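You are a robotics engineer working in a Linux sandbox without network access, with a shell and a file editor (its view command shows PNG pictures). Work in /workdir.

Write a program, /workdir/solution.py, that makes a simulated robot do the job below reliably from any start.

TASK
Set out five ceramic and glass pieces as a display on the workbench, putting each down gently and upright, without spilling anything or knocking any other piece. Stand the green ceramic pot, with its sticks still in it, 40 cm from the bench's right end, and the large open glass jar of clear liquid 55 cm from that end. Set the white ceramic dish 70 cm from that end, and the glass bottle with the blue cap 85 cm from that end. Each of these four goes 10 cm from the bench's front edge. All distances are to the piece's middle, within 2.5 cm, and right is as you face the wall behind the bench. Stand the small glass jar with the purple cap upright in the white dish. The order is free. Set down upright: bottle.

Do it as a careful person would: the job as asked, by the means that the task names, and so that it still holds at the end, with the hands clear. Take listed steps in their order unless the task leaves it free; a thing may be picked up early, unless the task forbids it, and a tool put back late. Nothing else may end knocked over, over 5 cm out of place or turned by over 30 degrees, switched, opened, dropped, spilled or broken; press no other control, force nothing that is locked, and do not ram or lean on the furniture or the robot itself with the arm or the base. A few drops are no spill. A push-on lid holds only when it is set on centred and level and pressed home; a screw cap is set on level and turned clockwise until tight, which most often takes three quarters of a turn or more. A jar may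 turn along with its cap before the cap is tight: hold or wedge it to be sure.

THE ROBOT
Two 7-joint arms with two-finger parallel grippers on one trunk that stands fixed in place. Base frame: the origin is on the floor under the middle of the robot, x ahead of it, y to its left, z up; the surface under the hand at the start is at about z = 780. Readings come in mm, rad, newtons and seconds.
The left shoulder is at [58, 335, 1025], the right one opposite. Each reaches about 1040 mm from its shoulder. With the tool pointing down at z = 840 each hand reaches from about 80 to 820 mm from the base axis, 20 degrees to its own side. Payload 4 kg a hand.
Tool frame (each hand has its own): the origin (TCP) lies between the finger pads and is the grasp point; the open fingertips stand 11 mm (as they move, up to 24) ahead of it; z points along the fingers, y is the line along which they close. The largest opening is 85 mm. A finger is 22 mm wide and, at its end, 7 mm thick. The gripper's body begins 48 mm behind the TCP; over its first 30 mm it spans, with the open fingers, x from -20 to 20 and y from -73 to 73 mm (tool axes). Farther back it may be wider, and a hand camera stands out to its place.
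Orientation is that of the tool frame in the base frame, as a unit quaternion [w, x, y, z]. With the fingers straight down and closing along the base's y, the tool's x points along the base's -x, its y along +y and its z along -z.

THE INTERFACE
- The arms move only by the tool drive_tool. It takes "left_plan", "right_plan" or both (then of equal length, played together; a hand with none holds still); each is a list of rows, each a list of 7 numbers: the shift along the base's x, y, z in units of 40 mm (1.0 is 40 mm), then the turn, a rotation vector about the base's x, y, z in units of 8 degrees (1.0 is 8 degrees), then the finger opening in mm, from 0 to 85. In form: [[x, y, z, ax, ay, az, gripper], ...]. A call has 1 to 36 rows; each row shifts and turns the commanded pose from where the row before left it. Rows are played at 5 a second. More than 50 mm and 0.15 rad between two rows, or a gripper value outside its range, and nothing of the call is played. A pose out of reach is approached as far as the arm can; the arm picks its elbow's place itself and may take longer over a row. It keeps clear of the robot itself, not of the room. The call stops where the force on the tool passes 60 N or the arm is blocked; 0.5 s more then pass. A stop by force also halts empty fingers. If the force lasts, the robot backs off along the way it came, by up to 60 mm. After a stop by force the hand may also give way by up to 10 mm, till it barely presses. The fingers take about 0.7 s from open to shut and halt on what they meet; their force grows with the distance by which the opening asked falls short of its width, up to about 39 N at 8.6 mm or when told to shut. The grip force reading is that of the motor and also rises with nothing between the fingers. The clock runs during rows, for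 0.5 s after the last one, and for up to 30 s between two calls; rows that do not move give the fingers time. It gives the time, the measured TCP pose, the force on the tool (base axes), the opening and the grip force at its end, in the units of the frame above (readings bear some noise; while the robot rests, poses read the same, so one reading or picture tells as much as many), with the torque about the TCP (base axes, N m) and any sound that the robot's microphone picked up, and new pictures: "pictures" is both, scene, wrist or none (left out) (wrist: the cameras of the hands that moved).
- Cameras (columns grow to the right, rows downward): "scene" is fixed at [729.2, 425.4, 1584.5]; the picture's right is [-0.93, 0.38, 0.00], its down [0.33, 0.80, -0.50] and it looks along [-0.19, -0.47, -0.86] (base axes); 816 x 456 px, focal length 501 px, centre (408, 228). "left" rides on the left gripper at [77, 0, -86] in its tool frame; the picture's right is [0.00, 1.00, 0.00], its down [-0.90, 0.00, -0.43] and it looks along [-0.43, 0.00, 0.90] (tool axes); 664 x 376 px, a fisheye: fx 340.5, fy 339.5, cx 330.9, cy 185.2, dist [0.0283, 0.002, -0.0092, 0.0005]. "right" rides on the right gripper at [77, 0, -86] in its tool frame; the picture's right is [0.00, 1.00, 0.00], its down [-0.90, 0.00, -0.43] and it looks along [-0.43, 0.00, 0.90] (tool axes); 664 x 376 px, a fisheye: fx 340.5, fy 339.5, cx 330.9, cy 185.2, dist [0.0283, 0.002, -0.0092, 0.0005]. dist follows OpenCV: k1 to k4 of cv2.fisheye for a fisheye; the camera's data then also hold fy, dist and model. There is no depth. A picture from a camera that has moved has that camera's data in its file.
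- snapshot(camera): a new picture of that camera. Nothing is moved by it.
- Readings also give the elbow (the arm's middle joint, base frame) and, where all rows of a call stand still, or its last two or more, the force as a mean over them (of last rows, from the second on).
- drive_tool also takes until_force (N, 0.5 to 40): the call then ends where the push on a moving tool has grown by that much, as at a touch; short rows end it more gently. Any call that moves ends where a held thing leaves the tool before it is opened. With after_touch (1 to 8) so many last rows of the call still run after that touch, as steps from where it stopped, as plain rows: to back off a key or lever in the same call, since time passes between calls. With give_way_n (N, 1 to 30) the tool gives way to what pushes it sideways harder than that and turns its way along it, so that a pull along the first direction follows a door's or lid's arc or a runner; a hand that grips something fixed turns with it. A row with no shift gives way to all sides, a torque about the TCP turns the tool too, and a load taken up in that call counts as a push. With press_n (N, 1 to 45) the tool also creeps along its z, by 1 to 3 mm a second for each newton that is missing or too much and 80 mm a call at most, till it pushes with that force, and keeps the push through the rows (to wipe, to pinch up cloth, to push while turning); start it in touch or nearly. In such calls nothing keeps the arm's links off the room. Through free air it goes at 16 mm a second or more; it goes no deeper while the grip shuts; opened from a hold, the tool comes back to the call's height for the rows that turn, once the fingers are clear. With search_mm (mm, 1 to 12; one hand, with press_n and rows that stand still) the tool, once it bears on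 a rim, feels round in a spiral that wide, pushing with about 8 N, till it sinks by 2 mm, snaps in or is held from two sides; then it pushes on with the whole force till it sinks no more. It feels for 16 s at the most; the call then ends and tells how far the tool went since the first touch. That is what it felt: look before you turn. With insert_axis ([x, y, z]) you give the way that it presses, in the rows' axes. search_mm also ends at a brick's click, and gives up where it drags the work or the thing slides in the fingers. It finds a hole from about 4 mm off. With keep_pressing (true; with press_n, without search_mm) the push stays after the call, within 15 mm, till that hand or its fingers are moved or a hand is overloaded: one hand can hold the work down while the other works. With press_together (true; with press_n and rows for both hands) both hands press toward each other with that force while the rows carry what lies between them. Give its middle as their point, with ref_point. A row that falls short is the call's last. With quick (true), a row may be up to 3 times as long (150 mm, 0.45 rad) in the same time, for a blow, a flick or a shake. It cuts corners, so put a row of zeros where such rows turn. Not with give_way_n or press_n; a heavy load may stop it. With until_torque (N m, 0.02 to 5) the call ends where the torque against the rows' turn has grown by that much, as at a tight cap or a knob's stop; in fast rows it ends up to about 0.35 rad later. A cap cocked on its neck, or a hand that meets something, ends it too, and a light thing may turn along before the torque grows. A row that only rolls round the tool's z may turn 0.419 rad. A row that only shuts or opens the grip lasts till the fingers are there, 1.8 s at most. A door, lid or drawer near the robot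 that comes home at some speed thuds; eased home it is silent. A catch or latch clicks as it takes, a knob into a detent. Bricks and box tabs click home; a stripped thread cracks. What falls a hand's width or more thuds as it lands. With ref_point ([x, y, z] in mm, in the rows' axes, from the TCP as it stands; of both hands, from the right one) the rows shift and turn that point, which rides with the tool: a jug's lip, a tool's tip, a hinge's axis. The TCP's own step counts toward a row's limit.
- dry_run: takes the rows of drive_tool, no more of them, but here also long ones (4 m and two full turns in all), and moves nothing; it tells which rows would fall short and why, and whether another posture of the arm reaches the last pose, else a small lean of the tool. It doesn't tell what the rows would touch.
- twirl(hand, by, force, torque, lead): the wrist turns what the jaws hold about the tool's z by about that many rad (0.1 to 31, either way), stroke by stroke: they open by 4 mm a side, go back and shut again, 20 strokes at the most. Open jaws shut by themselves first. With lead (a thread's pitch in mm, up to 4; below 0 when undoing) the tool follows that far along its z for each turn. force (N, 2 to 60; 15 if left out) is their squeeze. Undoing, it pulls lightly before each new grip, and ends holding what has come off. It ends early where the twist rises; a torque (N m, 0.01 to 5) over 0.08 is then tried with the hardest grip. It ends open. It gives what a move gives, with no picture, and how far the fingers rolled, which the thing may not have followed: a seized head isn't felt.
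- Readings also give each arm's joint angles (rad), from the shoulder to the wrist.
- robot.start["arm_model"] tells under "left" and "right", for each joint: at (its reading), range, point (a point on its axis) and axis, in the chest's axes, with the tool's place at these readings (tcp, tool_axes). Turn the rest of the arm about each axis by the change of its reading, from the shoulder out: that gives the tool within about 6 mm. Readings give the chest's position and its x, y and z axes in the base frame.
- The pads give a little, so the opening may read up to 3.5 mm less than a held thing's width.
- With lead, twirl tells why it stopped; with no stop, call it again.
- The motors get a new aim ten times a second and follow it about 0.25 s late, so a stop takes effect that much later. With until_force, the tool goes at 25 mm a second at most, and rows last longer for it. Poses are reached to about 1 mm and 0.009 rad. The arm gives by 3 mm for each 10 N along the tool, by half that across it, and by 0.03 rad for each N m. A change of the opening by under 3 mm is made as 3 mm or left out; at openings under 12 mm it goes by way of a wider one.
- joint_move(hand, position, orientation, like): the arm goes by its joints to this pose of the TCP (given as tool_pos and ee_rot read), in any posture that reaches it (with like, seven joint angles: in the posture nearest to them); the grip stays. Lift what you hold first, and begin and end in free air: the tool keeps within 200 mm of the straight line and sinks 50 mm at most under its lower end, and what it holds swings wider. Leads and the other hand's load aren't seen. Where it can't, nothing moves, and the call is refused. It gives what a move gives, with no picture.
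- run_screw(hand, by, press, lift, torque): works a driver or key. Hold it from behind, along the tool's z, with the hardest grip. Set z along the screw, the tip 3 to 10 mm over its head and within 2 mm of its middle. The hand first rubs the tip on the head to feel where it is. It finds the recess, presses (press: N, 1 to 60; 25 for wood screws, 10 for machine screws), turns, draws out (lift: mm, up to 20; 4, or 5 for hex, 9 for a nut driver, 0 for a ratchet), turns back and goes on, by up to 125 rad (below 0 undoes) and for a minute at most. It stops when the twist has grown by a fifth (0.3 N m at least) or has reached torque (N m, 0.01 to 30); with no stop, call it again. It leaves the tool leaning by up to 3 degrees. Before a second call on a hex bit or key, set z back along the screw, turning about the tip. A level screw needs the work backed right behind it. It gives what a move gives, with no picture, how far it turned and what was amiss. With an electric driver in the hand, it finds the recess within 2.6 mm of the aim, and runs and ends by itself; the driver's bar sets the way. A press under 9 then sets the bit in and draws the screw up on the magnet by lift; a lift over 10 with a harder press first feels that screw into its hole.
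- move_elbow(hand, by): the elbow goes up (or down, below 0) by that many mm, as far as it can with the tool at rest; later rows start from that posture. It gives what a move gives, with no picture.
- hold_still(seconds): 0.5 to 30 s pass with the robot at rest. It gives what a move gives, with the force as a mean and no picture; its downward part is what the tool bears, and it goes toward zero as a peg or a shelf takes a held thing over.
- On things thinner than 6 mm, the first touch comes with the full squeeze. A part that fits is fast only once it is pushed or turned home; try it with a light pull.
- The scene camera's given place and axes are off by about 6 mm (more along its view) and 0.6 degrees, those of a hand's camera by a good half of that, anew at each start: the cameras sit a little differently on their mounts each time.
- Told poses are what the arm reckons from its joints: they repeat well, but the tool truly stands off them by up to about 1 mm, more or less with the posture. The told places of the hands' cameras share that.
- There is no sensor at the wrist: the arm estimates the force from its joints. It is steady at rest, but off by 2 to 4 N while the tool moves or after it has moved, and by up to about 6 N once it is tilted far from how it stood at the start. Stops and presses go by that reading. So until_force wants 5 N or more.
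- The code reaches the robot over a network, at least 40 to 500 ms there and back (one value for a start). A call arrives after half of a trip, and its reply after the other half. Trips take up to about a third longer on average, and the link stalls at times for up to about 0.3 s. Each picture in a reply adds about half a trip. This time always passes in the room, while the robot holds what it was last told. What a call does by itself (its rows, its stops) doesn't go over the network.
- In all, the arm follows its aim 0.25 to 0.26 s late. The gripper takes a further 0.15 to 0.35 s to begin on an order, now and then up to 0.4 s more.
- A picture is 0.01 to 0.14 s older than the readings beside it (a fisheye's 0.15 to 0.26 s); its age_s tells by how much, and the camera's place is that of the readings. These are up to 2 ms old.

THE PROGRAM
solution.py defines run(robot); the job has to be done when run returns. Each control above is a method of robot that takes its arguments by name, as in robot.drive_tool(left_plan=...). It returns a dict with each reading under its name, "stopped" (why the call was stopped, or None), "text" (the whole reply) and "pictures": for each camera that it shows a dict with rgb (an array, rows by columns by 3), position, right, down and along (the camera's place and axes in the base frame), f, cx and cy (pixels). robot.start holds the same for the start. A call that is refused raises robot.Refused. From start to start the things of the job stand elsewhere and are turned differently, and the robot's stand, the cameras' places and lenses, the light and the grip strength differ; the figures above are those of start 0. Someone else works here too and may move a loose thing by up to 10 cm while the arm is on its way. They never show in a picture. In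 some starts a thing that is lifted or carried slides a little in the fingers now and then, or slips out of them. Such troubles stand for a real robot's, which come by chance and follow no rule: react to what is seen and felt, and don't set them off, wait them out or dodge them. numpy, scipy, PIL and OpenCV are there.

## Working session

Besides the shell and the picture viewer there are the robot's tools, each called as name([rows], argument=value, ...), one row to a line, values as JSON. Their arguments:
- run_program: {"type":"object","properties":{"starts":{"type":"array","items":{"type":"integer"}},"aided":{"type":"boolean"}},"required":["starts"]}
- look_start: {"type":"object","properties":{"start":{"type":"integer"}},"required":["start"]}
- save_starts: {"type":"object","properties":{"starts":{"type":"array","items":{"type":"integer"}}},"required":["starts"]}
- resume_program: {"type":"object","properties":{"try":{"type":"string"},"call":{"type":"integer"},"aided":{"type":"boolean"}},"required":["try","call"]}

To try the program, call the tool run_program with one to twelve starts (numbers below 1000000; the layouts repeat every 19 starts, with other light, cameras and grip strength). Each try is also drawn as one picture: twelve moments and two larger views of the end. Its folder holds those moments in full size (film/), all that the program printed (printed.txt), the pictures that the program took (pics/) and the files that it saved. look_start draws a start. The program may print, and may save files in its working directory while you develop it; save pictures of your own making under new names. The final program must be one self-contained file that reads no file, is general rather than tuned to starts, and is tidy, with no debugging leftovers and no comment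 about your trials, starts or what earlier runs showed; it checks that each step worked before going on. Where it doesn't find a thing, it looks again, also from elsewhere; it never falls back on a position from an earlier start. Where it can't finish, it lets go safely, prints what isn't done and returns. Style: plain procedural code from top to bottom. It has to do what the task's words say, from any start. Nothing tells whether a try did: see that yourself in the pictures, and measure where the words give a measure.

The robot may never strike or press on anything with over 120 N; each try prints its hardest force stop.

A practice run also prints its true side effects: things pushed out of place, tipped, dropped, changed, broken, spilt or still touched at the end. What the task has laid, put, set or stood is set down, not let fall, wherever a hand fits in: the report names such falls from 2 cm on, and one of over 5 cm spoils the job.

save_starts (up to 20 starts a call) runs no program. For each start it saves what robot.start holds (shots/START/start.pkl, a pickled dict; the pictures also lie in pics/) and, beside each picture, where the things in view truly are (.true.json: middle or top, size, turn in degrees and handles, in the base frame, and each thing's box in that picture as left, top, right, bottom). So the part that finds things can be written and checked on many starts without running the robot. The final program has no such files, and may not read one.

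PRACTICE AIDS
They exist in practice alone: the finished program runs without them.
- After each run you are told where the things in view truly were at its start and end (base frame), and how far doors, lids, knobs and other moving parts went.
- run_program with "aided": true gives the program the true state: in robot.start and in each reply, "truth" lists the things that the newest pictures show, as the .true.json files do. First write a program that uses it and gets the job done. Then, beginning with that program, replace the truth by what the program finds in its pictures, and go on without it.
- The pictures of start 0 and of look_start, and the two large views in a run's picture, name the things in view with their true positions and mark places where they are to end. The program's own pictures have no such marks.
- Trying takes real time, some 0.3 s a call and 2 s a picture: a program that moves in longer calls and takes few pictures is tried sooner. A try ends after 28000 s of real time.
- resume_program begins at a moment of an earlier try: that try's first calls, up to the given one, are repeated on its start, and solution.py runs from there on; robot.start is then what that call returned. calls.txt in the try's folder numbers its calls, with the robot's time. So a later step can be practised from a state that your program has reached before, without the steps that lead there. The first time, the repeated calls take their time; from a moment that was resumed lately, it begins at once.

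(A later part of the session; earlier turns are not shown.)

run_program(starts=[81,82,83,84,85,86,87,88,89,90,91,92])

```text
start 81: the program ran to its end; ended at 297 s after 220 calls; force stops 0; side effects: none; picture: runs/014_start81/film.png
truly, at the start (base frame, mm): brush pot middle [750.0, -260.0, 822.0], turned -90.0 degrees; workbench top [660.0, 170.0, 780.0], turned -90.0 degrees; rinsing jar middle [719.0, -72.0, 823.0], turned 115.0 degrees; thinner dish middle [587.0, 160.0, 792.0], turned 141.0 degrees; thinner bottle middle [632.0, 401.0, 826.0], turned -169.0 degrees; cement jar middle [750.0, 180.0, 806.0], turned -90.0 degrees; thinner bottle cap middle [632.0, 401.0, 870.0], turned -169.0 degrees; cement jar cap middle [750.0, 180.0, 830.0], turned -90.0 degrees
truly, at the end (base frame, mm): brush pot middle [631.0, -381.0, 822.0], turned -90.0 degrees; workbench top [660.0, 170.0, 780.0], turned -90.0 degrees; rinsing jar middle [631.0, -231.0, 823.0], turned 112.0 degrees; thinner dish middle [632.0, -81.0, 792.0], turned 142.0 degrees; thinner bottle middle [633.0, 68.0, 826.0], turned -169.0 degrees; cement jar middle [634.0, -80.0, 810.0], turned -90.0 degrees; stirring stick middle [642.0, -385.0, 844.0], turned -90.0 degrees; stirring stick middle [644.0, -381.0, 844.0], turned -88.0 degrees; stirring stick middle [642.0, -375.0, 843.0], turned -87.0 degrees; dusting brush middle [807.0, -484.0, 785.0], turned -89.0 degrees; cement brush middle [845.0, -461.0, 783.0], turned -92.0 degrees; thinner bottle cap middle [633.0, 68.0, 870.0], turned -169.0 degrees
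truly, parts that move: rear left wheel turns from 0 (shut) to 360 (open) degrees: -0 at the start, -0 to -0 on the way, -0 at the end; clothes peg leg turns from 0 (shut) to 14 (open) degrees: -0 at the start, -0 to -0 on the way, -0 at the end; clothes peg leg turns from 0 (shut) to 14 (open) degrees: -0 at the start, -0 to -0 on the way, -0 at the end; clothes peg leg turns from 0 (shut) to 14 (open) degrees: -0 at the start, -0 to -0 on the way, -0 at the end; front left wheel turns from 0 (shut) to 360 (open) degrees: -0 at the start, -0 to -0 on the way, -0 at the end
The pot stands 0 mm from its place.
The jar stands 1 mm from its place.
The dish stands 1 mm from its place.
The bottle stands 3 mm from its place.
The small jar stands 3 mm from its place.

start 82: the program ran to its end; ended at 309 s after 213 calls; force stops 0; side effects: none; picture: runs/014_start82/film.png
truly, at the start (base frame, mm): brush pot middle [700.0, -260.0, 822.0], turned -90.0 degrees; workbench top [610.0, 170.0, 780.0], turned -90.0 degrees; rinsing jar middle [611.0, -161.0, 823.0], turned -41.0 degrees; thinner dish middle [697.0, -29.0, 792.0], turned -90.0 degrees; thinner bottle middle [698.0, 362.0, 826.0], turned -29.0 degrees; cement jar middle [700.0, 180.0, 806.0], turned -90.0 degrees; cement jar cap middle [700.0, 180.0, 830.0], turned -90.0 degrees; thinner bottle cap middle [698.0, 362.0, 870.0], turned -29.0 degrees
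truly, at the end (base frame, mm): brush pot middle [582.0, -380.0, 822.0], turned -92.0 degrees; workbench top [610.0, 170.0, 780.0], turned -90.0 degrees; rinsing jar middle [582.0, -230.0, 823.0], turned -40.0 degrees; thinner dish middle [581.0, -80.0, 792.0], turned -91.0 degrees; thinner bottle middle [583.0, 69.0, 826.0], turned -25.0 degrees; cement jar middle [581.0, -80.0, 810.0], turned -90.0 degrees; stirring stick middle [593.0, -385.0, 843.0], turned -95.0 degrees; stirring stick middle [599.0, -380.0, 846.0], turned -92.0 degrees; stirring stick middle [594.0, -375.0, 843.0], turned -87.0 degrees; dusting brush middle [757.0, -484.0, 785.0], turned -89.0 degrees; cement brush middle [795.0, -461.0, 783.0], turned -92.0 degrees; wide paint brush middle [830.0, -462.0, 784.0], turned -86.0 degrees; wax tin middle [805.0, -280.0, 787.0], turned -90.0 degrees; thinner bottle cap middle [583.0, 69.0, 870.0], turned -25.0 degrees; truck cab middle [887.0, 328.0, 841.0], turned -89.0 degrees; front left wheel middle [845.0, 304.0, 804.0], turned to -0.0 degrees (shut 0.0, open 360.0)
truly, parts that move: front left wheel turns from 0 (shut) to 360 (open) degrees: -0 at the start, -0 to -0 on the way, -0 at the end; rear left wheel turns from 0 (shut) to 360 (open) degrees: -0 at the start, -0 to -0 on the way, -0 at the end; clothes peg leg turns from 0 (shut) to 14 (open) degrees: -0 at the start, -0 to -0 on the way, -0 at the end; clothes peg leg turns from 0 (shut) to 14 (open) degrees: -0 at the start, -0 to -0 on the way, -0 at the end
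The jar has slid in the fingers; setting it down.
The pot stands 1 mm from its place.
The jar stands 1 mm from its place.
The dish stands 0 mm from its place.
The bottle stands 2 mm from its place.
The small jar stands 1 mm from its place.

start 83: the program ran to its end; ended at 340 s after 218 calls; force stops 0; side effects: none; picture: runs/014_start83/film.png
truly, at the start (base frame, mm): brush pot middle [650.0, -210.0, 822.0], turned -90.0 degrees; workbench top [560.0, 220.0, 780.0], turned -90.0 degrees; rinsing jar middle [620.0, -84.0, 823.0], turned -2.0 degrees; thinner dish middle [517.0, 205.0, 792.0], turned -169.0 degrees; thinner bottle middle [527.0, 546.0, 826.0], turned 30.0 degrees; cement jar middle [650.0, 230.0, 806.0], turned -90.0 degrees; stirring stick middle [665.0, -199.0, 847.0], turned -86.0 degrees; stirring stick middle [667.0, -210.0, 846.0], turned -90.0 degrees; stirring stick middle [665.0, -221.0, 847.0], turned -94.0 degrees; wax tin middle [755.0, -230.0, 787.0], turned -90.0 degrees; cement jar cap middle [650.0, 230.0, 830.0], turned -90.0 degrees; thinner bottle cap middle [527.0, 546.0, 870.0], turned 30.0 degrees; cement brush middle [745.0, -411.0, 783.0], turned -92.0 degrees; dusting brush middle [707.0, -434.0, 785.0], turned -89.0 degrees; mixing cup middle [870.0, -320.0, 801.0], turned -90.0 degrees; rear right wheel middle [877.0, 77.0, 804.0], turned to -0.0 degrees (shut 0.0, open 360.0)
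truly, at the end (base frame, mm): brush pot middle [530.0, -330.0, 822.0], turned -90.0 degrees; workbench top [560.0, 220.0, 780.0], turned -90.0 degrees; rinsing jar middle [528.0, -180.0, 823.0], turned -3.0 degrees; thinner dish middle [530.0, -31.0, 792.0], turned -170.0 degrees; thinner bottle middle [530.0, 120.0, 826.0], turned 29.0 degrees; cement jar middle [530.0, -30.0, 810.0], turned -90.0 degrees; stirring stick middle [541.0, -335.0, 844.0], turned -90.0 degrees; stirring stick middle [543.0, -331.0, 844.0], turned -90.0 degrees; stirring stick middle [542.0, -325.0, 843.0], turned -84.0 degrees; dusting brush middle [707.0, -434.0, 785.0], turned -89.0 degrees; cement brush middle [745.0, -411.0, 783.0], turned -92.0 degrees; wide paint brush middle [780.0, -412.0, 784.0], turned -86.0 degrees; truck cab middle [837.0, 378.0, 841.0], turned -89.0 degrees; thinner bottle cap middle [530.0, 120.0, 870.0], turned 29.0 degrees; front left wheel middle [795.0, 354.0, 804.0], turned to -0.0 degrees (shut 0.0, open 360.0); fine paint brush middle [812.0, -411.0, 783.0], turned -89.0 degrees
truly, parts that move: rear right wheel turns from 0 (shut) to 360 (open) degrees: -0 at the start, -0 to -0 on the way, -0 at the end; front left wheel turns from 0 (shut) to 360 (open) degrees: -0 at the start, -0 to -0 on the way, -0 at the end; clothes peg leg turns from 0 (shut) to 14 (open) degrees: -0 at the start, -0 to -0 on the way, -0 at the end; rear left wheel turns from 0 (shut) to 360 (open) degrees: -0 at the start, -0 to -0 on the way, -0 at the end; front right wheel turns from 0 (shut) to 360 (open) degrees: -0 at the start, -0 to -0 on the way, -0 at the end
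The pot stands 1 mm from its place.
The jar stands 1 mm from its place.
The dish stands 2 mm from its place.
The bottle stands 2 mm from its place.
The small jar stands 1 mm from its place.

start 84: the program ran to its end; ended at 397 s after 240 calls; force stops 0; side effects: none; picture: runs/014_start84/film.png
truly, at the start (base frame, mm): brush pot middle [750.0, -210.0, 822.0], turned -90.0 degrees; workbench top [660.0, 220.0, 780.0], turned -90.0 degrees; rinsing jar middle [664.0, -55.0, 823.0], turned 49.0 degrees; thinner dish middle [611.0, 153.0, 792.0], turned -12.0 degrees; thinner bottle middle [658.0, 326.0, 826.0], turned 27.0 degrees; cement jar middle [750.0, 230.0, 806.0], turned -90.0 degrees; thinner bottle cap middle [658.0, 326.0, 870.0], turned 27.0 degrees; cement jar cap middle [750.0, 230.0, 830.0], turned -90.0 degrees
truly, at the end (base frame, mm): brush pot middle [632.0, -331.0, 822.0], turned -90.0 degrees; workbench top [660.0, 220.0, 780.0], turned -90.0 degrees; rinsing jar middle [631.0, -181.0, 823.0], turned 48.0 degrees; thinner dish middle [632.0, -30.0, 792.0], turned -9.0 degrees; thinner bottle middle [633.0, 120.0, 826.0], turned 27.0 degrees; cement jar middle [632.0, -28.0, 810.0], turned -90.0 degrees; stirring stick middle [643.0, -336.0, 843.0], turned -93.0 degrees; stirring stick middle [648.0, -331.0, 846.0], turned -90.0 degrees; stirring stick middle [643.0, -325.0, 843.0], turned -85.0 degrees; thinner bottle cap middle [633.0, 120.0, 870.0], turned 27.0 degrees; dusting brush middle [807.0, -434.0, 785.0], turned -89.0 degrees; cement brush middle [845.0, -411.0, 783.0], turned -92.0 degrees
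truly, parts that move: rear left wheel turns from 0 (shut) to 360 (open) degrees: -0 at the start, -0 to -0 on the way, -0 at the end; clothes peg leg turns from 0 (shut) to 14 (open) degrees: -0 at the start, -0 to -0 on the way, -0 at the end; clothes peg leg turns from 0 (shut) to 14 (open) degrees: -0 at the start, -0 to -0 on the way, -0 at the end; front left wheel turns from 0 (shut) to 360 (open) degrees: -0 at the start, -0 to -0 on the way, -0 at the end
The small jar has slid in the fingers; setting it down.
The pot stands 1 mm from its place.
The jar stands 0 mm from its place.
The dish stands 1 mm from its place.
The bottle stands 1 mm from its place.
The small jar stands 2 mm from its place.

start 85: the program ran to its end; ended at 346 s after 251 calls; force stops 0; side effects: none; picture: runs/014_start85/film.png
truly, at the start (base frame, mm): brush pot middle [750.0, -210.0, 822.0], turned -90.0 degrees; workbench top [660.0, 220.0, 780.0], turned -90.0 degrees; rinsing jar middle [764.0, -78.0, 823.0], turned 92.0 degrees; thinner dish middle [579.0, 249.0, 792.0], turned -40.0 degrees; thinner bottle middle [762.0, 387.0, 826.0], turned 33.0 degrees; cement jar middle [750.0, 230.0, 806.0], turned -90.0 degrees; cement jar cap middle [750.0, 230.0, 830.0], turned -90.0 degrees; thinner bottle cap middle [762.0, 387.0, 870.0], turned 33.0 degrees
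truly, at the end (base frame, mm): brush pot middle [633.0, -328.0, 822.0], turned -89.0 degrees; workbench top [660.0, 220.0, 780.0], turned -90.0 degrees; rinsing jar middle [632.0, -179.0, 823.0], turned 88.0 degrees; thinner dish middle [631.0, -29.0, 792.0], turned -40.0 degrees; thinner bottle middle [632.0, 121.0, 826.0], turned 32.0 degrees; cement jar middle [632.0, -29.0, 810.0], turned -90.0 degrees; stirring stick middle [643.0, -337.0, 844.0], turned -92.0 degrees; stirring stick middle [645.0, -334.0, 844.0], turned -94.0 degrees; stirring stick middle [644.0, -328.0, 843.0], turned -91.0 degrees; thinner bottle cap middle [632.0, 121.0, 870.0], turned 32.0 degrees; dusting brush middle [807.0, -434.0, 785.0], turned -89.0 degrees; cement brush middle [845.0, -411.0, 783.0], turned -92.0 degrees
truly, parts that move: rear left wheel turns from 0 (shut) to 360 (open) degrees: -0 at the start, -0 to -0 on the way, -0 at the end; magnifier head turns from -15 (shut) to 60 (open) degrees: -0 at the start, -0 to -0 on the way, -0 at the end; clothes peg leg turns from 0 (shut) to 14 (open) degrees: -0 at the start, -0 to -0 on the way, -0 at the end; clothes peg leg turns from 0 (shut) to 14 (open) degrees: -0 at the start, -0 to -0 on the way, -0 at the end; front left wheel turns from 0 (shut) to 360 (open) degrees: -0 at the start, -0 to -0 on the way, -0 at the end
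The pot has slid in the fingers; setting it down.
The pot stands 2 mm from its place.
The jar stands 1 mm from its place.
The dish stands 1 mm from its place.
The bottle stands 2 mm from its place.
The small jar stands 1 mm from its place.

start 86: the program ran to its end; ended at 292 s after 210 calls; force stops 0; side effects: none; picture: runs/014_start86/film.png
truly, at the start (base frame, mm): brush pot middle [700.0, -210.0, 822.0], turned -90.0 degrees; workbench top [610.0, 220.0, 780.0], turned -90.0 degrees; rinsing jar middle [612.0, -114.0, 823.0], turned -105.0 degrees; thinner dish middle [702.0, 131.0, 792.0], turned -110.0 degrees; thinner bottle middle [572.0, 305.0, 826.0], turned 27.0 degrees; cement jar middle [700.0, 230.0, 806.0], turned -90.0 degrees; thinner bottle cap middle [572.0, 305.0, 870.0], turned 27.0 degrees; cement jar cap middle [700.0, 230.0, 830.0], turned -90.0 degrees
truly, at the end (base frame, mm): brush pot middle [581.0, -329.0, 822.0], turned -90.0 degrees; workbench top [610.0, 220.0, 780.0], turned -90.0 degrees; rinsing jar middle [580.0, -179.0, 823.0], turned -105.0 degrees; thinner dish middle [580.0, -29.0, 792.0], turned -110.0 degrees; thinner bottle middle [581.0, 120.0, 826.0], turned 27.0 degrees; cement jar middle [581.0, -28.0, 810.0], turned -90.0 degrees; stirring stick middle [592.0, -334.0, 844.0], turned -90.0 degrees; stirring stick middle [594.0, -329.0, 843.0], turned -88.0 degrees; stirring stick middle [593.0, -323.0, 843.0], turned -82.0 degrees; dusting brush middle [757.0, -434.0, 785.0], turned -89.0 degrees; thinner bottle cap middle [581.0, 120.0, 870.0], turned 27.0 degrees; cement brush middle [795.0, -411.0, 783.0], turned -92.0 degrees; wide paint brush middle [830.0, -412.0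, 784.0], turned -86.0 degrees; front left wheel middle [845.0, 354.0, 804.0], turned to -0.0 degrees (shut 0.0, open 360.0); truck cab middle [887.0, 378.0, 841.0], turned -89.0 degrees; fine paint brush middle [862.0, -411.0, 783.0], turned -89.0 degrees
truly, parts that move: front left wheel turns from 0 (shut) to 360 (open) degrees: -0 at the start, -0 to -0 on the way, -0 at the end; rear left wheel turns from 0 (shut) to 360 (open) degrees: -0 at the start, -0 to -0 on the way, -0 at the end; clothes peg leg turns from 0 (shut) to 14 (open) degrees: -0 at the start, -0 to -0 on the way, -0 at the end; clothes peg leg turns from 0 (shut) to 14 (open) degrees: -0 at the start, -0 to -0 on the way, -0 at the end
The pot stands 1 mm from its place.
The jar stands 1 mm from its place.
The dish stands 1 mm from its place.
The bottle stands 2 mm from its place.
The small jar stands 1 mm from its place.

start 87: the program ran to its end; ended at 376 s after 211 calls; force stops 0; side effects: none; picture: runs/014_start87/film.png
truly, at the start (base frame, mm): brush pot middle [650.0, -160.0, 822.0], turned -90.0 degrees; workbench top [560.0, 270.0, 780.0], turned -90.0 degrees; rinsing jar middle [593.0, -4.0, 823.0], turned -104.0 degrees; thinner dish middle [637.0, 117.0, 792.0], turned 33.0 degrees; thinner bottle middle [486.0, 401.0, 826.0], turned -40.0 degrees; cement jar middle [650.0, 280.0, 806.0], turned -90.0 degrees; thinner bottle cap middle [486.0, 401.0, 870.0], turned -40.0 degrees; cement jar cap middle [650.0, 280.0, 830.0], turned -90.0 degrees; boom rest middle [838.0, 353.0, 854.0], turned -89.0 degrees; model fire truck middle [840.0, 251.0, 824.0], turned -89.0 degrees; front left wheel middle [795.0, 404.0, 804.0], turned to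 -0.0 degrees (shut 0.0, open 360.0); rear left wheel middle [808.0, 125.0, 804.0], turned to -0.0 degrees (shut 0.0, open 360.0)
truly, at the end (base frame, mm): brush pot middle [529.0, -282.0, 822.0], turned -91.0 degrees; workbench top [560.0, 270.0, 780.0], turned -90.0 degrees; rinsing jar middle [529.0, -131.0, 823.0], turned -105.0 degrees; thinner dish middle [530.0, 17.0, 792.0], turned 30.0 degrees; thinner bottle middle [531.0, 168.0, 826.0], turned -40.0 degrees; cement jar middle [531.0, 17.0, 810.0], turned -90.0 degrees; stirring stick middle [539.0, -287.0, 844.0], turned -91.0 degrees; stirring stick middle [542.0, -282.0, 844.0], turned -89.0 degrees; stirring stick middle [540.0, -275.0, 843.0], turned -85.0 degrees; dusting brush middle [707.0, -384.0, 785.0], turned -89.0 degrees; thinner bottle cap middle [531.0, 168.0, 870.0], turned -40.0 degrees; cement brush middle [745.0, -361.0, 783.0], turned -92.0 degrees; front left wheel middle [795.0, 404.0, 804.0], turned to -0.0 degrees (shut 0.0, open 360.0); truck cab middle [837.0, 428.0, 841.0], turned -89.0 degrees; wide paint brush middle [780.0, -362.0, 784.0], turned -86.0 degrees; boom rest middle [838.0, 353.0, 854.0], turned -89.0 degrees
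truly, parts that move: front left wheel turns from 0 (shut) to 360 (open) degrees: -0 at the start, -0 to -0 on the way, -0 at the end; rear left wheel turns from 0 (shut) to 360 (open) degrees: -0 at the start, -0 to -0 on the way, -0 at the end
The pot stands 1 mm from its place.
The jar stands 2 mm from its place.
The dish stands 0 mm from its place.
The bottle stands 1 mm from its place.
The small jar stands 1 mm from its place.

start 88: the program ran to its end; ended at 351 s after 219 calls; force stops 0; side effects: none; picture: runs/014_start88/film.png
truly, at the start (base frame, mm): brush pot middle [700.0, -160.0, 822.0], turned -90.0 degrees; workbench top [610.0, 270.0, 780.0], turned -90.0 degrees; rinsing jar middle [641.0, -71.0, 823.0], turned -166.0 degrees; thinner dish middle [711.0, 176.0, 794.0], turned 96.0 degrees; thinner bottle middle [522.0, 519.0, 826.0], turned -158.0 degrees; cement jar middle [700.0, 280.0, 806.0], turned -90.0 degrees; thinner bottle cap middle [522.0, 519.0, 870.0], turned -158.0 degrees; cement jar cap middle [700.0, 280.0, 830.0], turned -90.0 degrees; stirring stick middle [715.0, -149.0, 847.0], turned -86.0 degrees; stirring stick middle [715.0, -171.0, 847.0], turned -94.0 degrees; stirring stick middle [717.0, -160.0, 846.0], turned -90.0 degrees
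truly, at the end (base frame, mm): brush pot middle [581.0, -281.0, 822.0], turned -90.0 degrees; workbench top [610.0, 270.0, 780.0], turned -90.0 degrees; rinsing jar middle [581.0, -131.0, 823.0], turned -166.0 degrees; thinner dish middle [582.0, 19.0, 792.0], turned 94.0 degrees; thinner bottle middle [581.0, 168.0, 826.0], turned -158.0 degrees; cement jar middle [583.0, 18.0, 810.0], turned -90.0 degrees; stirring stick middle [592.0, -286.0, 843.0], turned -94.0 degrees; stirring stick middle [598.0, -281.0, 846.0], turned -90.0 degrees; stirring stick middle [592.0, -275.0, 843.0], turned -87.0 degrees; thinner bottle cap middle [581.0, 168.0, 870.0], turned -158.0 degrees; dusting brush middle [757.0, -384.0, 785.0], turned -89.0 degrees; cement brush middle [795.0, -361.0, 783.0], turned -92.0 degrees; front left wheel middle [845.0, 404.0, 804.0], turned to -0.0 degrees (shut 0.0, open 360.0); truck cab middle [887.0, 428.0, 841.0], turned -89.0 degrees; wide paint brush middle [830.0, -362.0, 784.0], turned -86.0 degrees; buffing sponge middle [795.0, -635.0, 790.0]
truly, parts that move: front left wheel turns from 0 (shut) to 360 (open) degrees: -0 at the start, -0 to -0 on the way, -0 at the end; rear left wheel turns from 0 (shut) to 360 (open) degrees: -0 at the start, -0 to -0 on the way, -0 at the end; rear right wheel turns from 0 (shut) to 360 (open) degrees: -0 at the start, -0 to -0 on the way, -0 at the end; front right wheel turns from 0 (shut) to 360 (open) degrees: -0 at the start, -0 to -0 on the way, -0 at the end
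The pot stands 2 mm from its place.
The jar stands 1 mm from its place.
The dish stands 1 mm from its place.
The bottle stands 2 mm from its place.
The small jar stands 1 mm from its place.

start 89: the program ran to its end; ended at 383 s after 214 calls; force stops 0; side effects: none; picture: runs/014_start89/film.png
truly, at the start (base frame, mm): brush pot middle [700.0, -260.0, 822.0], turned -90.0 degrees; workbench top [610.0, 170.0, 780.0], turned -90.0 degrees; rinsing jar middle [680.0, -73.0, 823.0], turned 69.0 degrees; thinner dish middle [564.0, 64.0, 792.0], turned 45.0 degrees; thinner bottle middle [568.0, 245.0, 826.0], turned -16.0 degrees; cement jar middle [700.0, 180.0, 806.0], turned -90.0 degrees; thinner bottle cap middle [568.0, 245.0, 870.0], turned -16.0 degrees; cement jar cap middle [700.0, 180.0, 830.0], turned -90.0 degrees
truly, at the end (base frame, mm): brush pot middle [581.0, -379.0, 822.0], turned -90.0 degrees; workbench top [610.0, 170.0, 780.0], turned -90.0 degrees; rinsing jar middle [580.0, -229.0, 823.0], turned 69.0 degrees; thinner dish middle [580.0, -80.0, 792.0], turned 43.0 degrees; thinner bottle middle [581.0, 70.0, 826.0], turned -15.0 degrees; cement jar middle [579.0, -79.0, 810.0], turned -89.0 degrees; stirring stick middle [591.0, -386.0, 844.0], turned -92.0 degrees; stirring stick middle [594.0, -381.0, 844.0], turned -89.0 degrees; stirring stick middle [592.0, -374.0, 843.0], turned -88.0 degrees; dusting brush middle [757.0, -484.0, 785.0], turned -89.0 degrees; cement brush middle [795.0, -461.0, 783.0], turned -92.0 degrees; wide paint brush middle [830.0, -462.0, 784.0], turned -86.0 degrees; wax tin middle [805.0, -280.0, 787.0], turned -90.0 degrees; thinner bottle cap middle [581.0,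 70.0, 870.0], turned -15.0 degrees; truck cab middle [887.0, 328.0, 841.0], turned -89.0 degrees; front left wheel middle [845.0, 304.0, 804.0], turned to -0.0 degrees (shut 0.0, open 360.0)
truly, parts that move: front left wheel turns from 0 (shut) to 360 (open) degrees: -0 at the start, -0 to -0 on the way, -0 at the end; rear left wheel turns from 0 (shut) to 360 (open) degrees: -0 at the start, -0 to -0 on the way, -0 at the end; clothes peg leg turns from 0 (shut) to 14 (open) degrees: -0 at the start, -0 to -0 on the way, -0 at the end; clothes peg leg turns from 0 (shut) to 14 (open) degrees: -0 at the start, -0 to -0 on the way, -0 at the end
The pot stands 1 mm from its place.
The jar stands 2 mm from its place.
The dish stands 1 mm from its place.
The bottle stands 2 mm from its place.
The small jar stands 1 mm from its place.

start 90: the program ran to its end; ended at 333 s after 209 calls; force stops 0; side effects: none; picture: runs/014_start90/film.png
truly, at the start (base frame, mm): brush pot middle [700.0, -210.0, 822.0], turned -90.0 degrees; workbench top [610.0, 220.0, 780.0], turned -90.0 degrees; rinsing jar middle [664.0, -94.0, 823.0], turned -163.0 degrees; thinner dish middle [552.0, 48.0, 792.0], turned 138.0 degrees; thinner bottle middle [675.0, 386.0, 826.0], turned 150.0 degrees; cement jar middle [700.0, 230.0, 806.0], turned -90.0 degrees; thinner bottle cap middle [675.0, 386.0, 870.0], turned 150.0 degrees; cement jar cap middle [700.0, 230.0, 830.0], turned -90.0 degrees
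truly, at the end (base frame, mm): brush pot middle [581.0, -328.0, 822.0], turned -90.0 degrees; workbench top [610.0, 220.0, 780.0], turned -90.0 degrees; rinsing jar middle [582.0, -178.0, 823.0], turned -163.0 degrees; thinner dish middle [578.0, -19.0, 792.0], turned 140.0 degrees; thinner bottle middle [581.0, 123.0, 826.0], turned 151.0 degrees; cement jar middle [577.0, -18.0, 810.0], turned -86.0 degrees; stirring stick middle [592.0, -333.0, 844.0], turned -90.0 degrees; stirring stick middle [594.0, -329.0, 844.0], turned -89.0 degrees; stirring stick middle [593.0, -323.0, 843.0], turned -88.0 degrees; dusting brush middle [757.0, -434.0, 785.0], turned -89.0 degrees; thinner bottle cap middle [581.0, 123.0, 870.0], turned 151.0 degrees; cement brush middle [795.0, -411.0, 783.0], turned -92.0 degrees; wide paint brush middle [830.0, -412.0, 784.0], turned -86.0 degrees; front left wheel middle [845.0, 354.0, 804.0], turned to -0.0 degrees (shut 0.0, open 360.0); truck cab middle [887.0, 378.0, 841.0], turned -89.0 degrees; fine paint brush middle [862.0, -411.0, 783.0], turned -89.0 degrees
truly, parts that move: front left wheel turns from 0 (shut) to 360 (open) degrees: -0 at the start, -0 to -0 on the way, -0 at the end; rear left wheel turns from 0 (shut) to 360 (open) degrees: -0 at the start, -0 to -0 on the way, -0 at the end; clothes peg leg turns from 0 (shut) to 14 (open) degrees: -0 at the start, -0 to -0 on the way, -0 at the end; clothes peg leg turns from 0 (shut) to 14 (open) degrees: -0 at the start, -0 to -0 on the way, -0 at the end; front right wheel turns from 0 (shut) to 360 (open) degrees: -0 at the start, -0 to -0 on the way, -0 at the end
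The dish was lost or stopped on the way.
The pot stands 1 mm from its place.
The jar stands 1 mm from its place.
The dish stands 10 mm from its place.
The bottle stands 0 mm from its place.
The small jar stands 1 mm from its place.

start 91: the program ran to its end; ended at 280 s after 212 calls; force stops 0; side effects: none; picture: runs/014_start91/film.png
truly, at the start (base frame, mm): brush pot middle [750.0, -210.0, 822.0], turned -90.0 degrees; workbench top [660.0, 220.0, 780.0], turned -90.0 degrees; rinsing jar middle [755.0, -115.0, 823.0], turned -164.0 degrees; thinner dish middle [583.0, 42.0, 792.0], turned -136.0 degrees; thinner bottle middle [591.0, 330.0, 826.0], turned -66.0 degrees; cement jar middle [750.0, 230.0, 806.0], turned -90.0 degrees; thinner bottle cap middle [591.0, 330.0, 870.0], turned -66.0 degrees; cement jar cap middle [750.0, 230.0, 830.0], turned -90.0 degrees; stirring stick middle [765.0, -222.0, 847.0], turned -94.0 degrees; stirring stick middle [765.0, -199.0, 847.0], turned -86.0 degrees
truly, at the end (base frame, mm): brush pot middle [631.0, -330.0, 822.0], turned -90.0 degrees; workbench top [660.0, 220.0, 780.0], turned -90.0 degrees; rinsing jar middle [630.0, -180.0, 823.0], turned -160.0 degrees; thinner dish middle [630.0, -30.0, 792.0], turned -136.0 degrees; thinner bottle middle [632.0, 120.0, 826.0], turned -70.0 degrees; cement jar middle [629.0, -32.0, 810.0], turned -90.0 degrees; stirring stick middle [642.0, -333.0, 843.0], turned -92.0 degrees; stirring stick middle [646.0, -328.0, 846.0], turned -66.0 degrees; stirring stick middle [644.0, -322.0, 845.0], turned -79.0 degrees; thinner bottle cap middle [632.0, 120.0, 870.0], turned -70.0 degrees; dusting brush middle [807.0, -434.0, 785.0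], turned -89.0 degrees; cement brush middle [845.0, -411.0, 783.0], turned -92.0 degrees
truly, parts that move: rear left wheel turns from 0 (shut) to 360 (open) degrees: -0 at the start, -0 to -0 on the way, -0 at the end; clothes peg leg turns from 0 (shut) to 14 (open) degrees: -0 at the start, -0 to -0 on the way, -0 at the end; clothes peg leg turns from 0 (shut) to 14 (open) degrees: -0 at the start, -0 to -0 on the way, -0 at the end; front left wheel turns from 0 (shut) to 360 (open) degrees: -0 at the start, -0 to -0 on the way, -0 at the end
The pot stands 2 mm from its place.
The jar stands 1 mm from its place.
The dish stands 1 mm from its place.
The bottle stands 3 mm from its place.
The small jar stands 1 mm from its place.

start 92: the program ran to its end; ended at 314 s after 218 calls; force stops 0; side effects: none; picture: runs/014_start92/film.png
truly, at the start (base frame, mm): brush pot middle [750.0, -210.0, 822.0], turned -90.0 degrees; workbench top [660.0, 220.0, 780.0], turned -90.0 degrees; rinsing jar middle [647.0, -44.0, 823.0], turned -47.0 degrees; thinner dish middle [583.0, 193.0, 792.0], turned 66.0 degrees; thinner bottle middle [705.0, 432.0, 826.0], turned 46.0 degrees; cement jar middle [750.0, 230.0, 806.0], turned -90.0 degrees; cement jar cap middle [750.0, 230.0, 830.0], turned -90.0 degrees; thinner bottle cap middle [705.0, 432.0, 870.0], turned 46.0 degrees
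truly, at the end (base frame, mm): brush pot middle [631.0, -331.0, 822.0], turned -90.0 degrees; workbench top [660.0, 220.0, 780.0], turned -90.0 degrees; rinsing jar middle [630.0, -182.0, 823.0], turned -47.0 degrees; thinner dish middle [630.0, -32.0, 792.0], turned 65.0 degrees; thinner bottle middle [631.0, 118.0, 826.0], turned 46.0 degrees; cement jar middle [630.0, -32.0, 810.0], turned -90.0 degrees; stirring stick middle [642.0, -335.0, 843.0], turned -96.0 degrees; stirring stick middle [646.0, -330.0, 846.0], turned -67.0 degrees; stirring stick middle [644.0, -323.0, 845.0], turned -80.0 degrees; dusting brush middle [807.0, -434.0, 785.0], turned -89.0 degrees; thinner bottle cap middle [631.0, 118.0, 870.0], turned 46.0 degrees; cement brush middle [845.0, -411.0, 783.0], turned -92.0 degrees
truly, parts that move: rear left wheel turns from 0 (shut) to 360 (open) degrees: -0 at the start, -0 to -0 on the way, -0 at the end; magnifier head turns from -15 (shut) to 60 (open) degrees: -0 at the start, -0 to -0 on the way, -0 at the end; clothes peg leg turns from 0 (shut) to 14 (open) degrees: -0 at the start, -0 to -0 on the way, -0 at the end; clothes peg leg turns from 0 (shut) to 14 (open) degrees: -0 at the start, -0 to -0 on the way, -0 at the end; front left wheel turns from 0 (shut) to 360 (open) degrees: -0 at the start, -0 to -0 on the way, -0 at the end; front right wheel turns from 0 (shut) to 360 (open) degrees: -0 at the start, -0 to -0 on the way, -0 at the end
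The pot stands 1 mm from its place.
The jar stands 3 mm from its place.
The dish stands 3 mm from its place.
The bottle stands 4 mm from its place.
The small jar stands 1 mm from its place.
```

View /workdir/runs/014_start90/film.png

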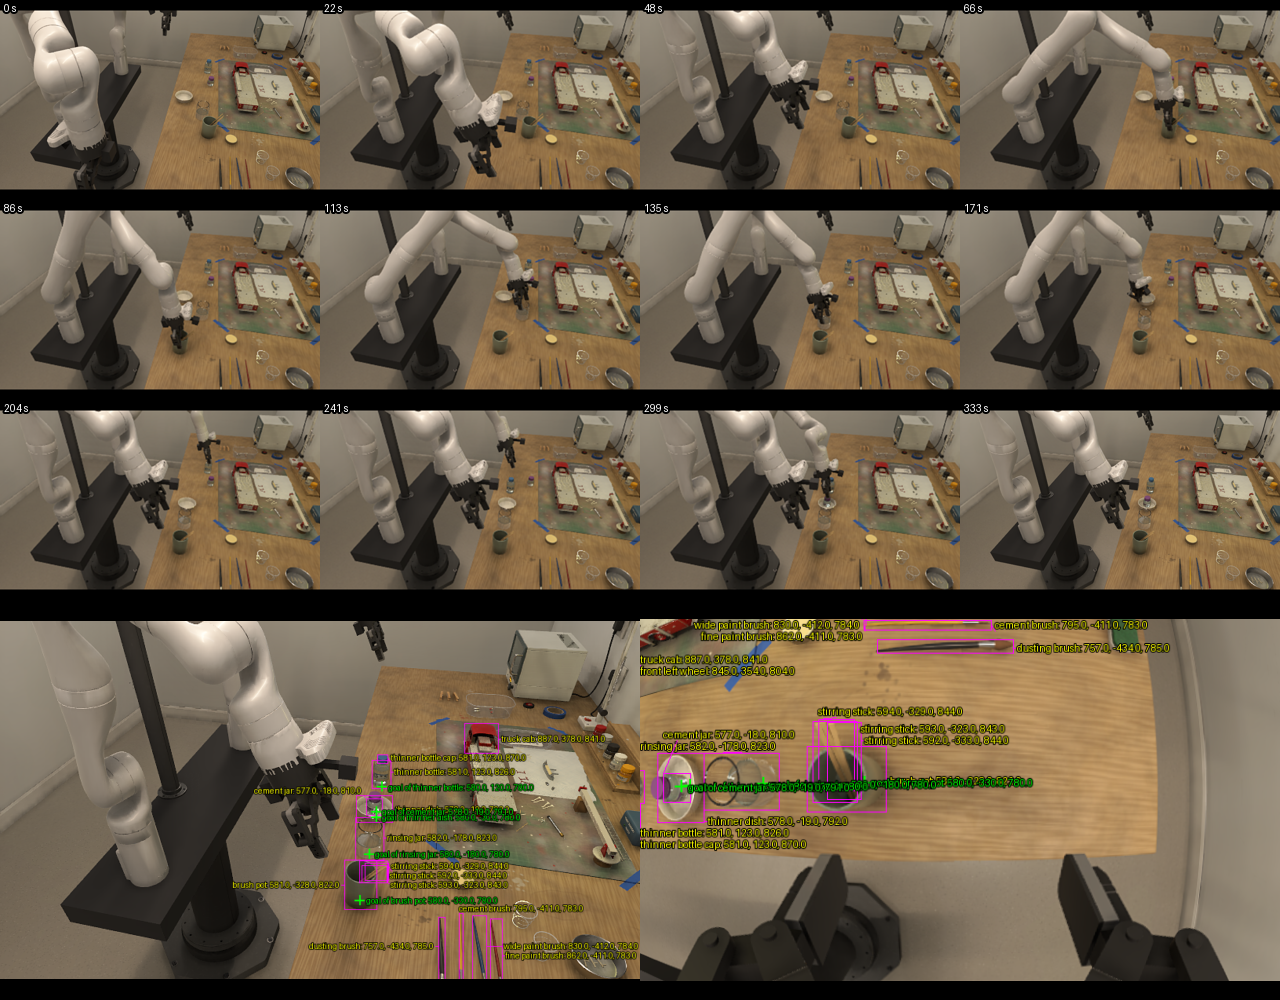

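View /workdir/runs/014_start84/film.png

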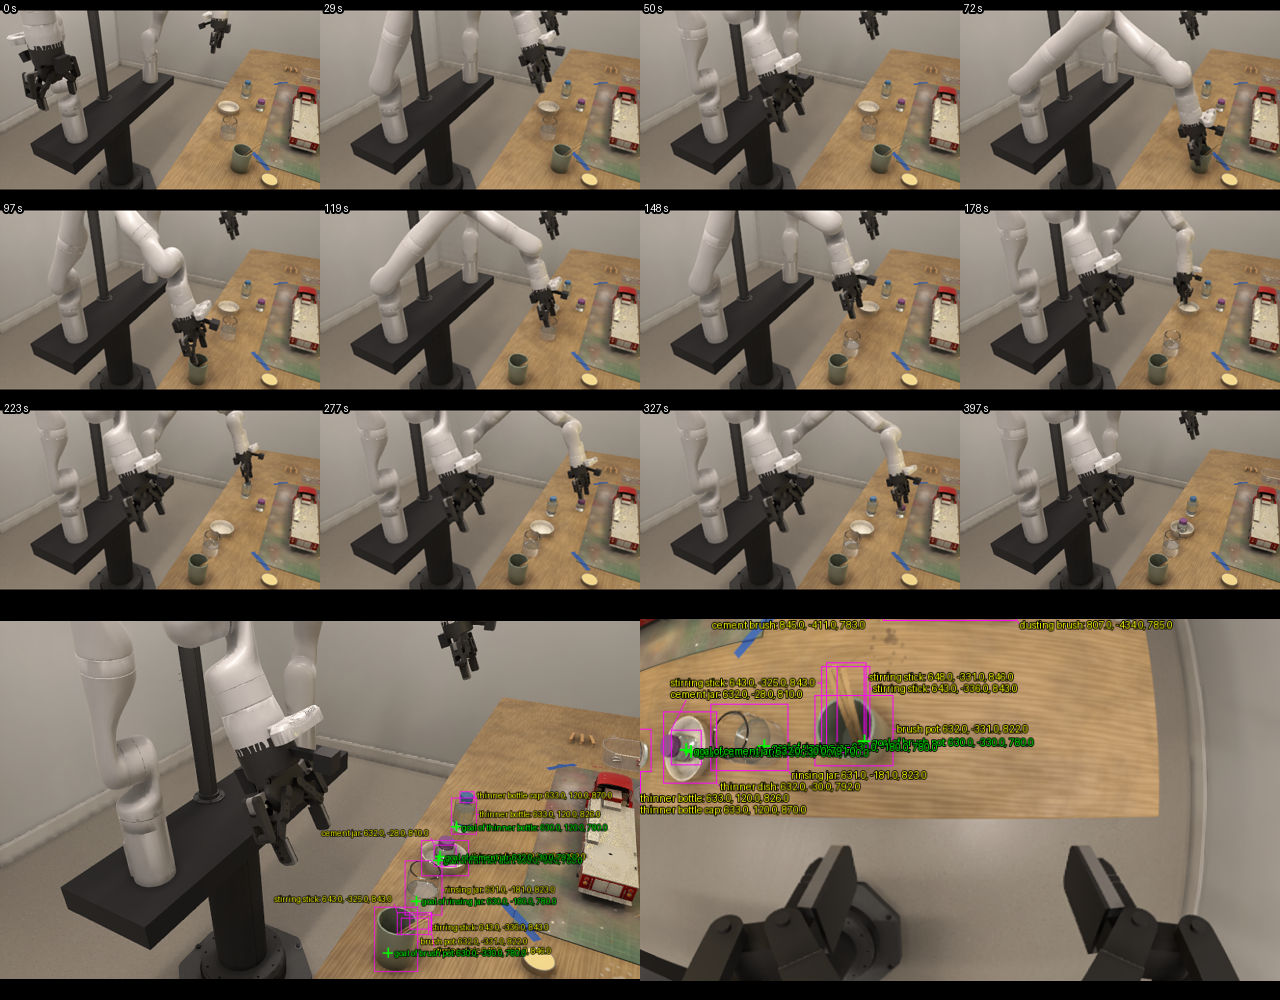

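```bash
cd /workdir && ls runs/014_start90 && wc -l runs/014_start90/calls.txt && sed -n 95,150p runs/014_start90/calls.txt | cut -c1-220
```

```text
calls.txt
film
film.png
pics
printed.txt
solution.py
209 runs/014_start90/calls.txt
95 153.9 s snapshot
96 155.6 s drive_tool
97 155.8 s snapshot
98 158.1 s drive_tool
99 158.4 s snapshot
100 160.7 s drive_tool
101 160.9 s snapshot
102 163.2 s drive_tool
103 163.5 s snapshot
104 165.0 s drive_tool
105 166.4 s drive_tool
106 166.6 s snapshot
107 168.6 s drive_tool
108 168.8 s snapshot
109 170.9 s drive_tool
110 171.1 s snapshot
111 173.2 s drive_tool
112 175.6 s drive_tool
113 178.1 s drive_tool
114 181.1 s drive_tool
115 181.3 s snapshot
116 186.8 s joint_move
117 190.2 s drive_tool
118 190.5 s snapshot
119 193.7 s drive_tool
120 194.0 s snapshot
121 195.7 s drive_tool
122 197.6 s drive_tool
123 197.9 s snapshot
124 199.5 s drive_tool
125 199.8 s snapshot
126 201.9 s drive_tool
127 202.1 s snapshot
128 204.2 s drive_tool
129 204.5 s snapshot
130 206.6 s drive_tool
131 206.9 s snapshot
132 209.0 s drive_tool
133 209.2 s snapshot
134 211.3 s drive_tool
135 211.6 s snapshot
136 213.1 s drive_tool
137 214.9 s drive_tool
138 215.2 s snapshot
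139 217.1 s drive_tool
140 217.4 s snapshot
141 219.9 s drive_tool
142 220.2 s snapshot
143 222.7 s drive_tool
144 222.9 s snapshot
145 225.4 s drive_tool
146 225.7 s snapshot
147 228.2 s drive_tool
148 228.5 s snapshot
149 232.3 s drive_tool
150 234.4 s drive_tool
```

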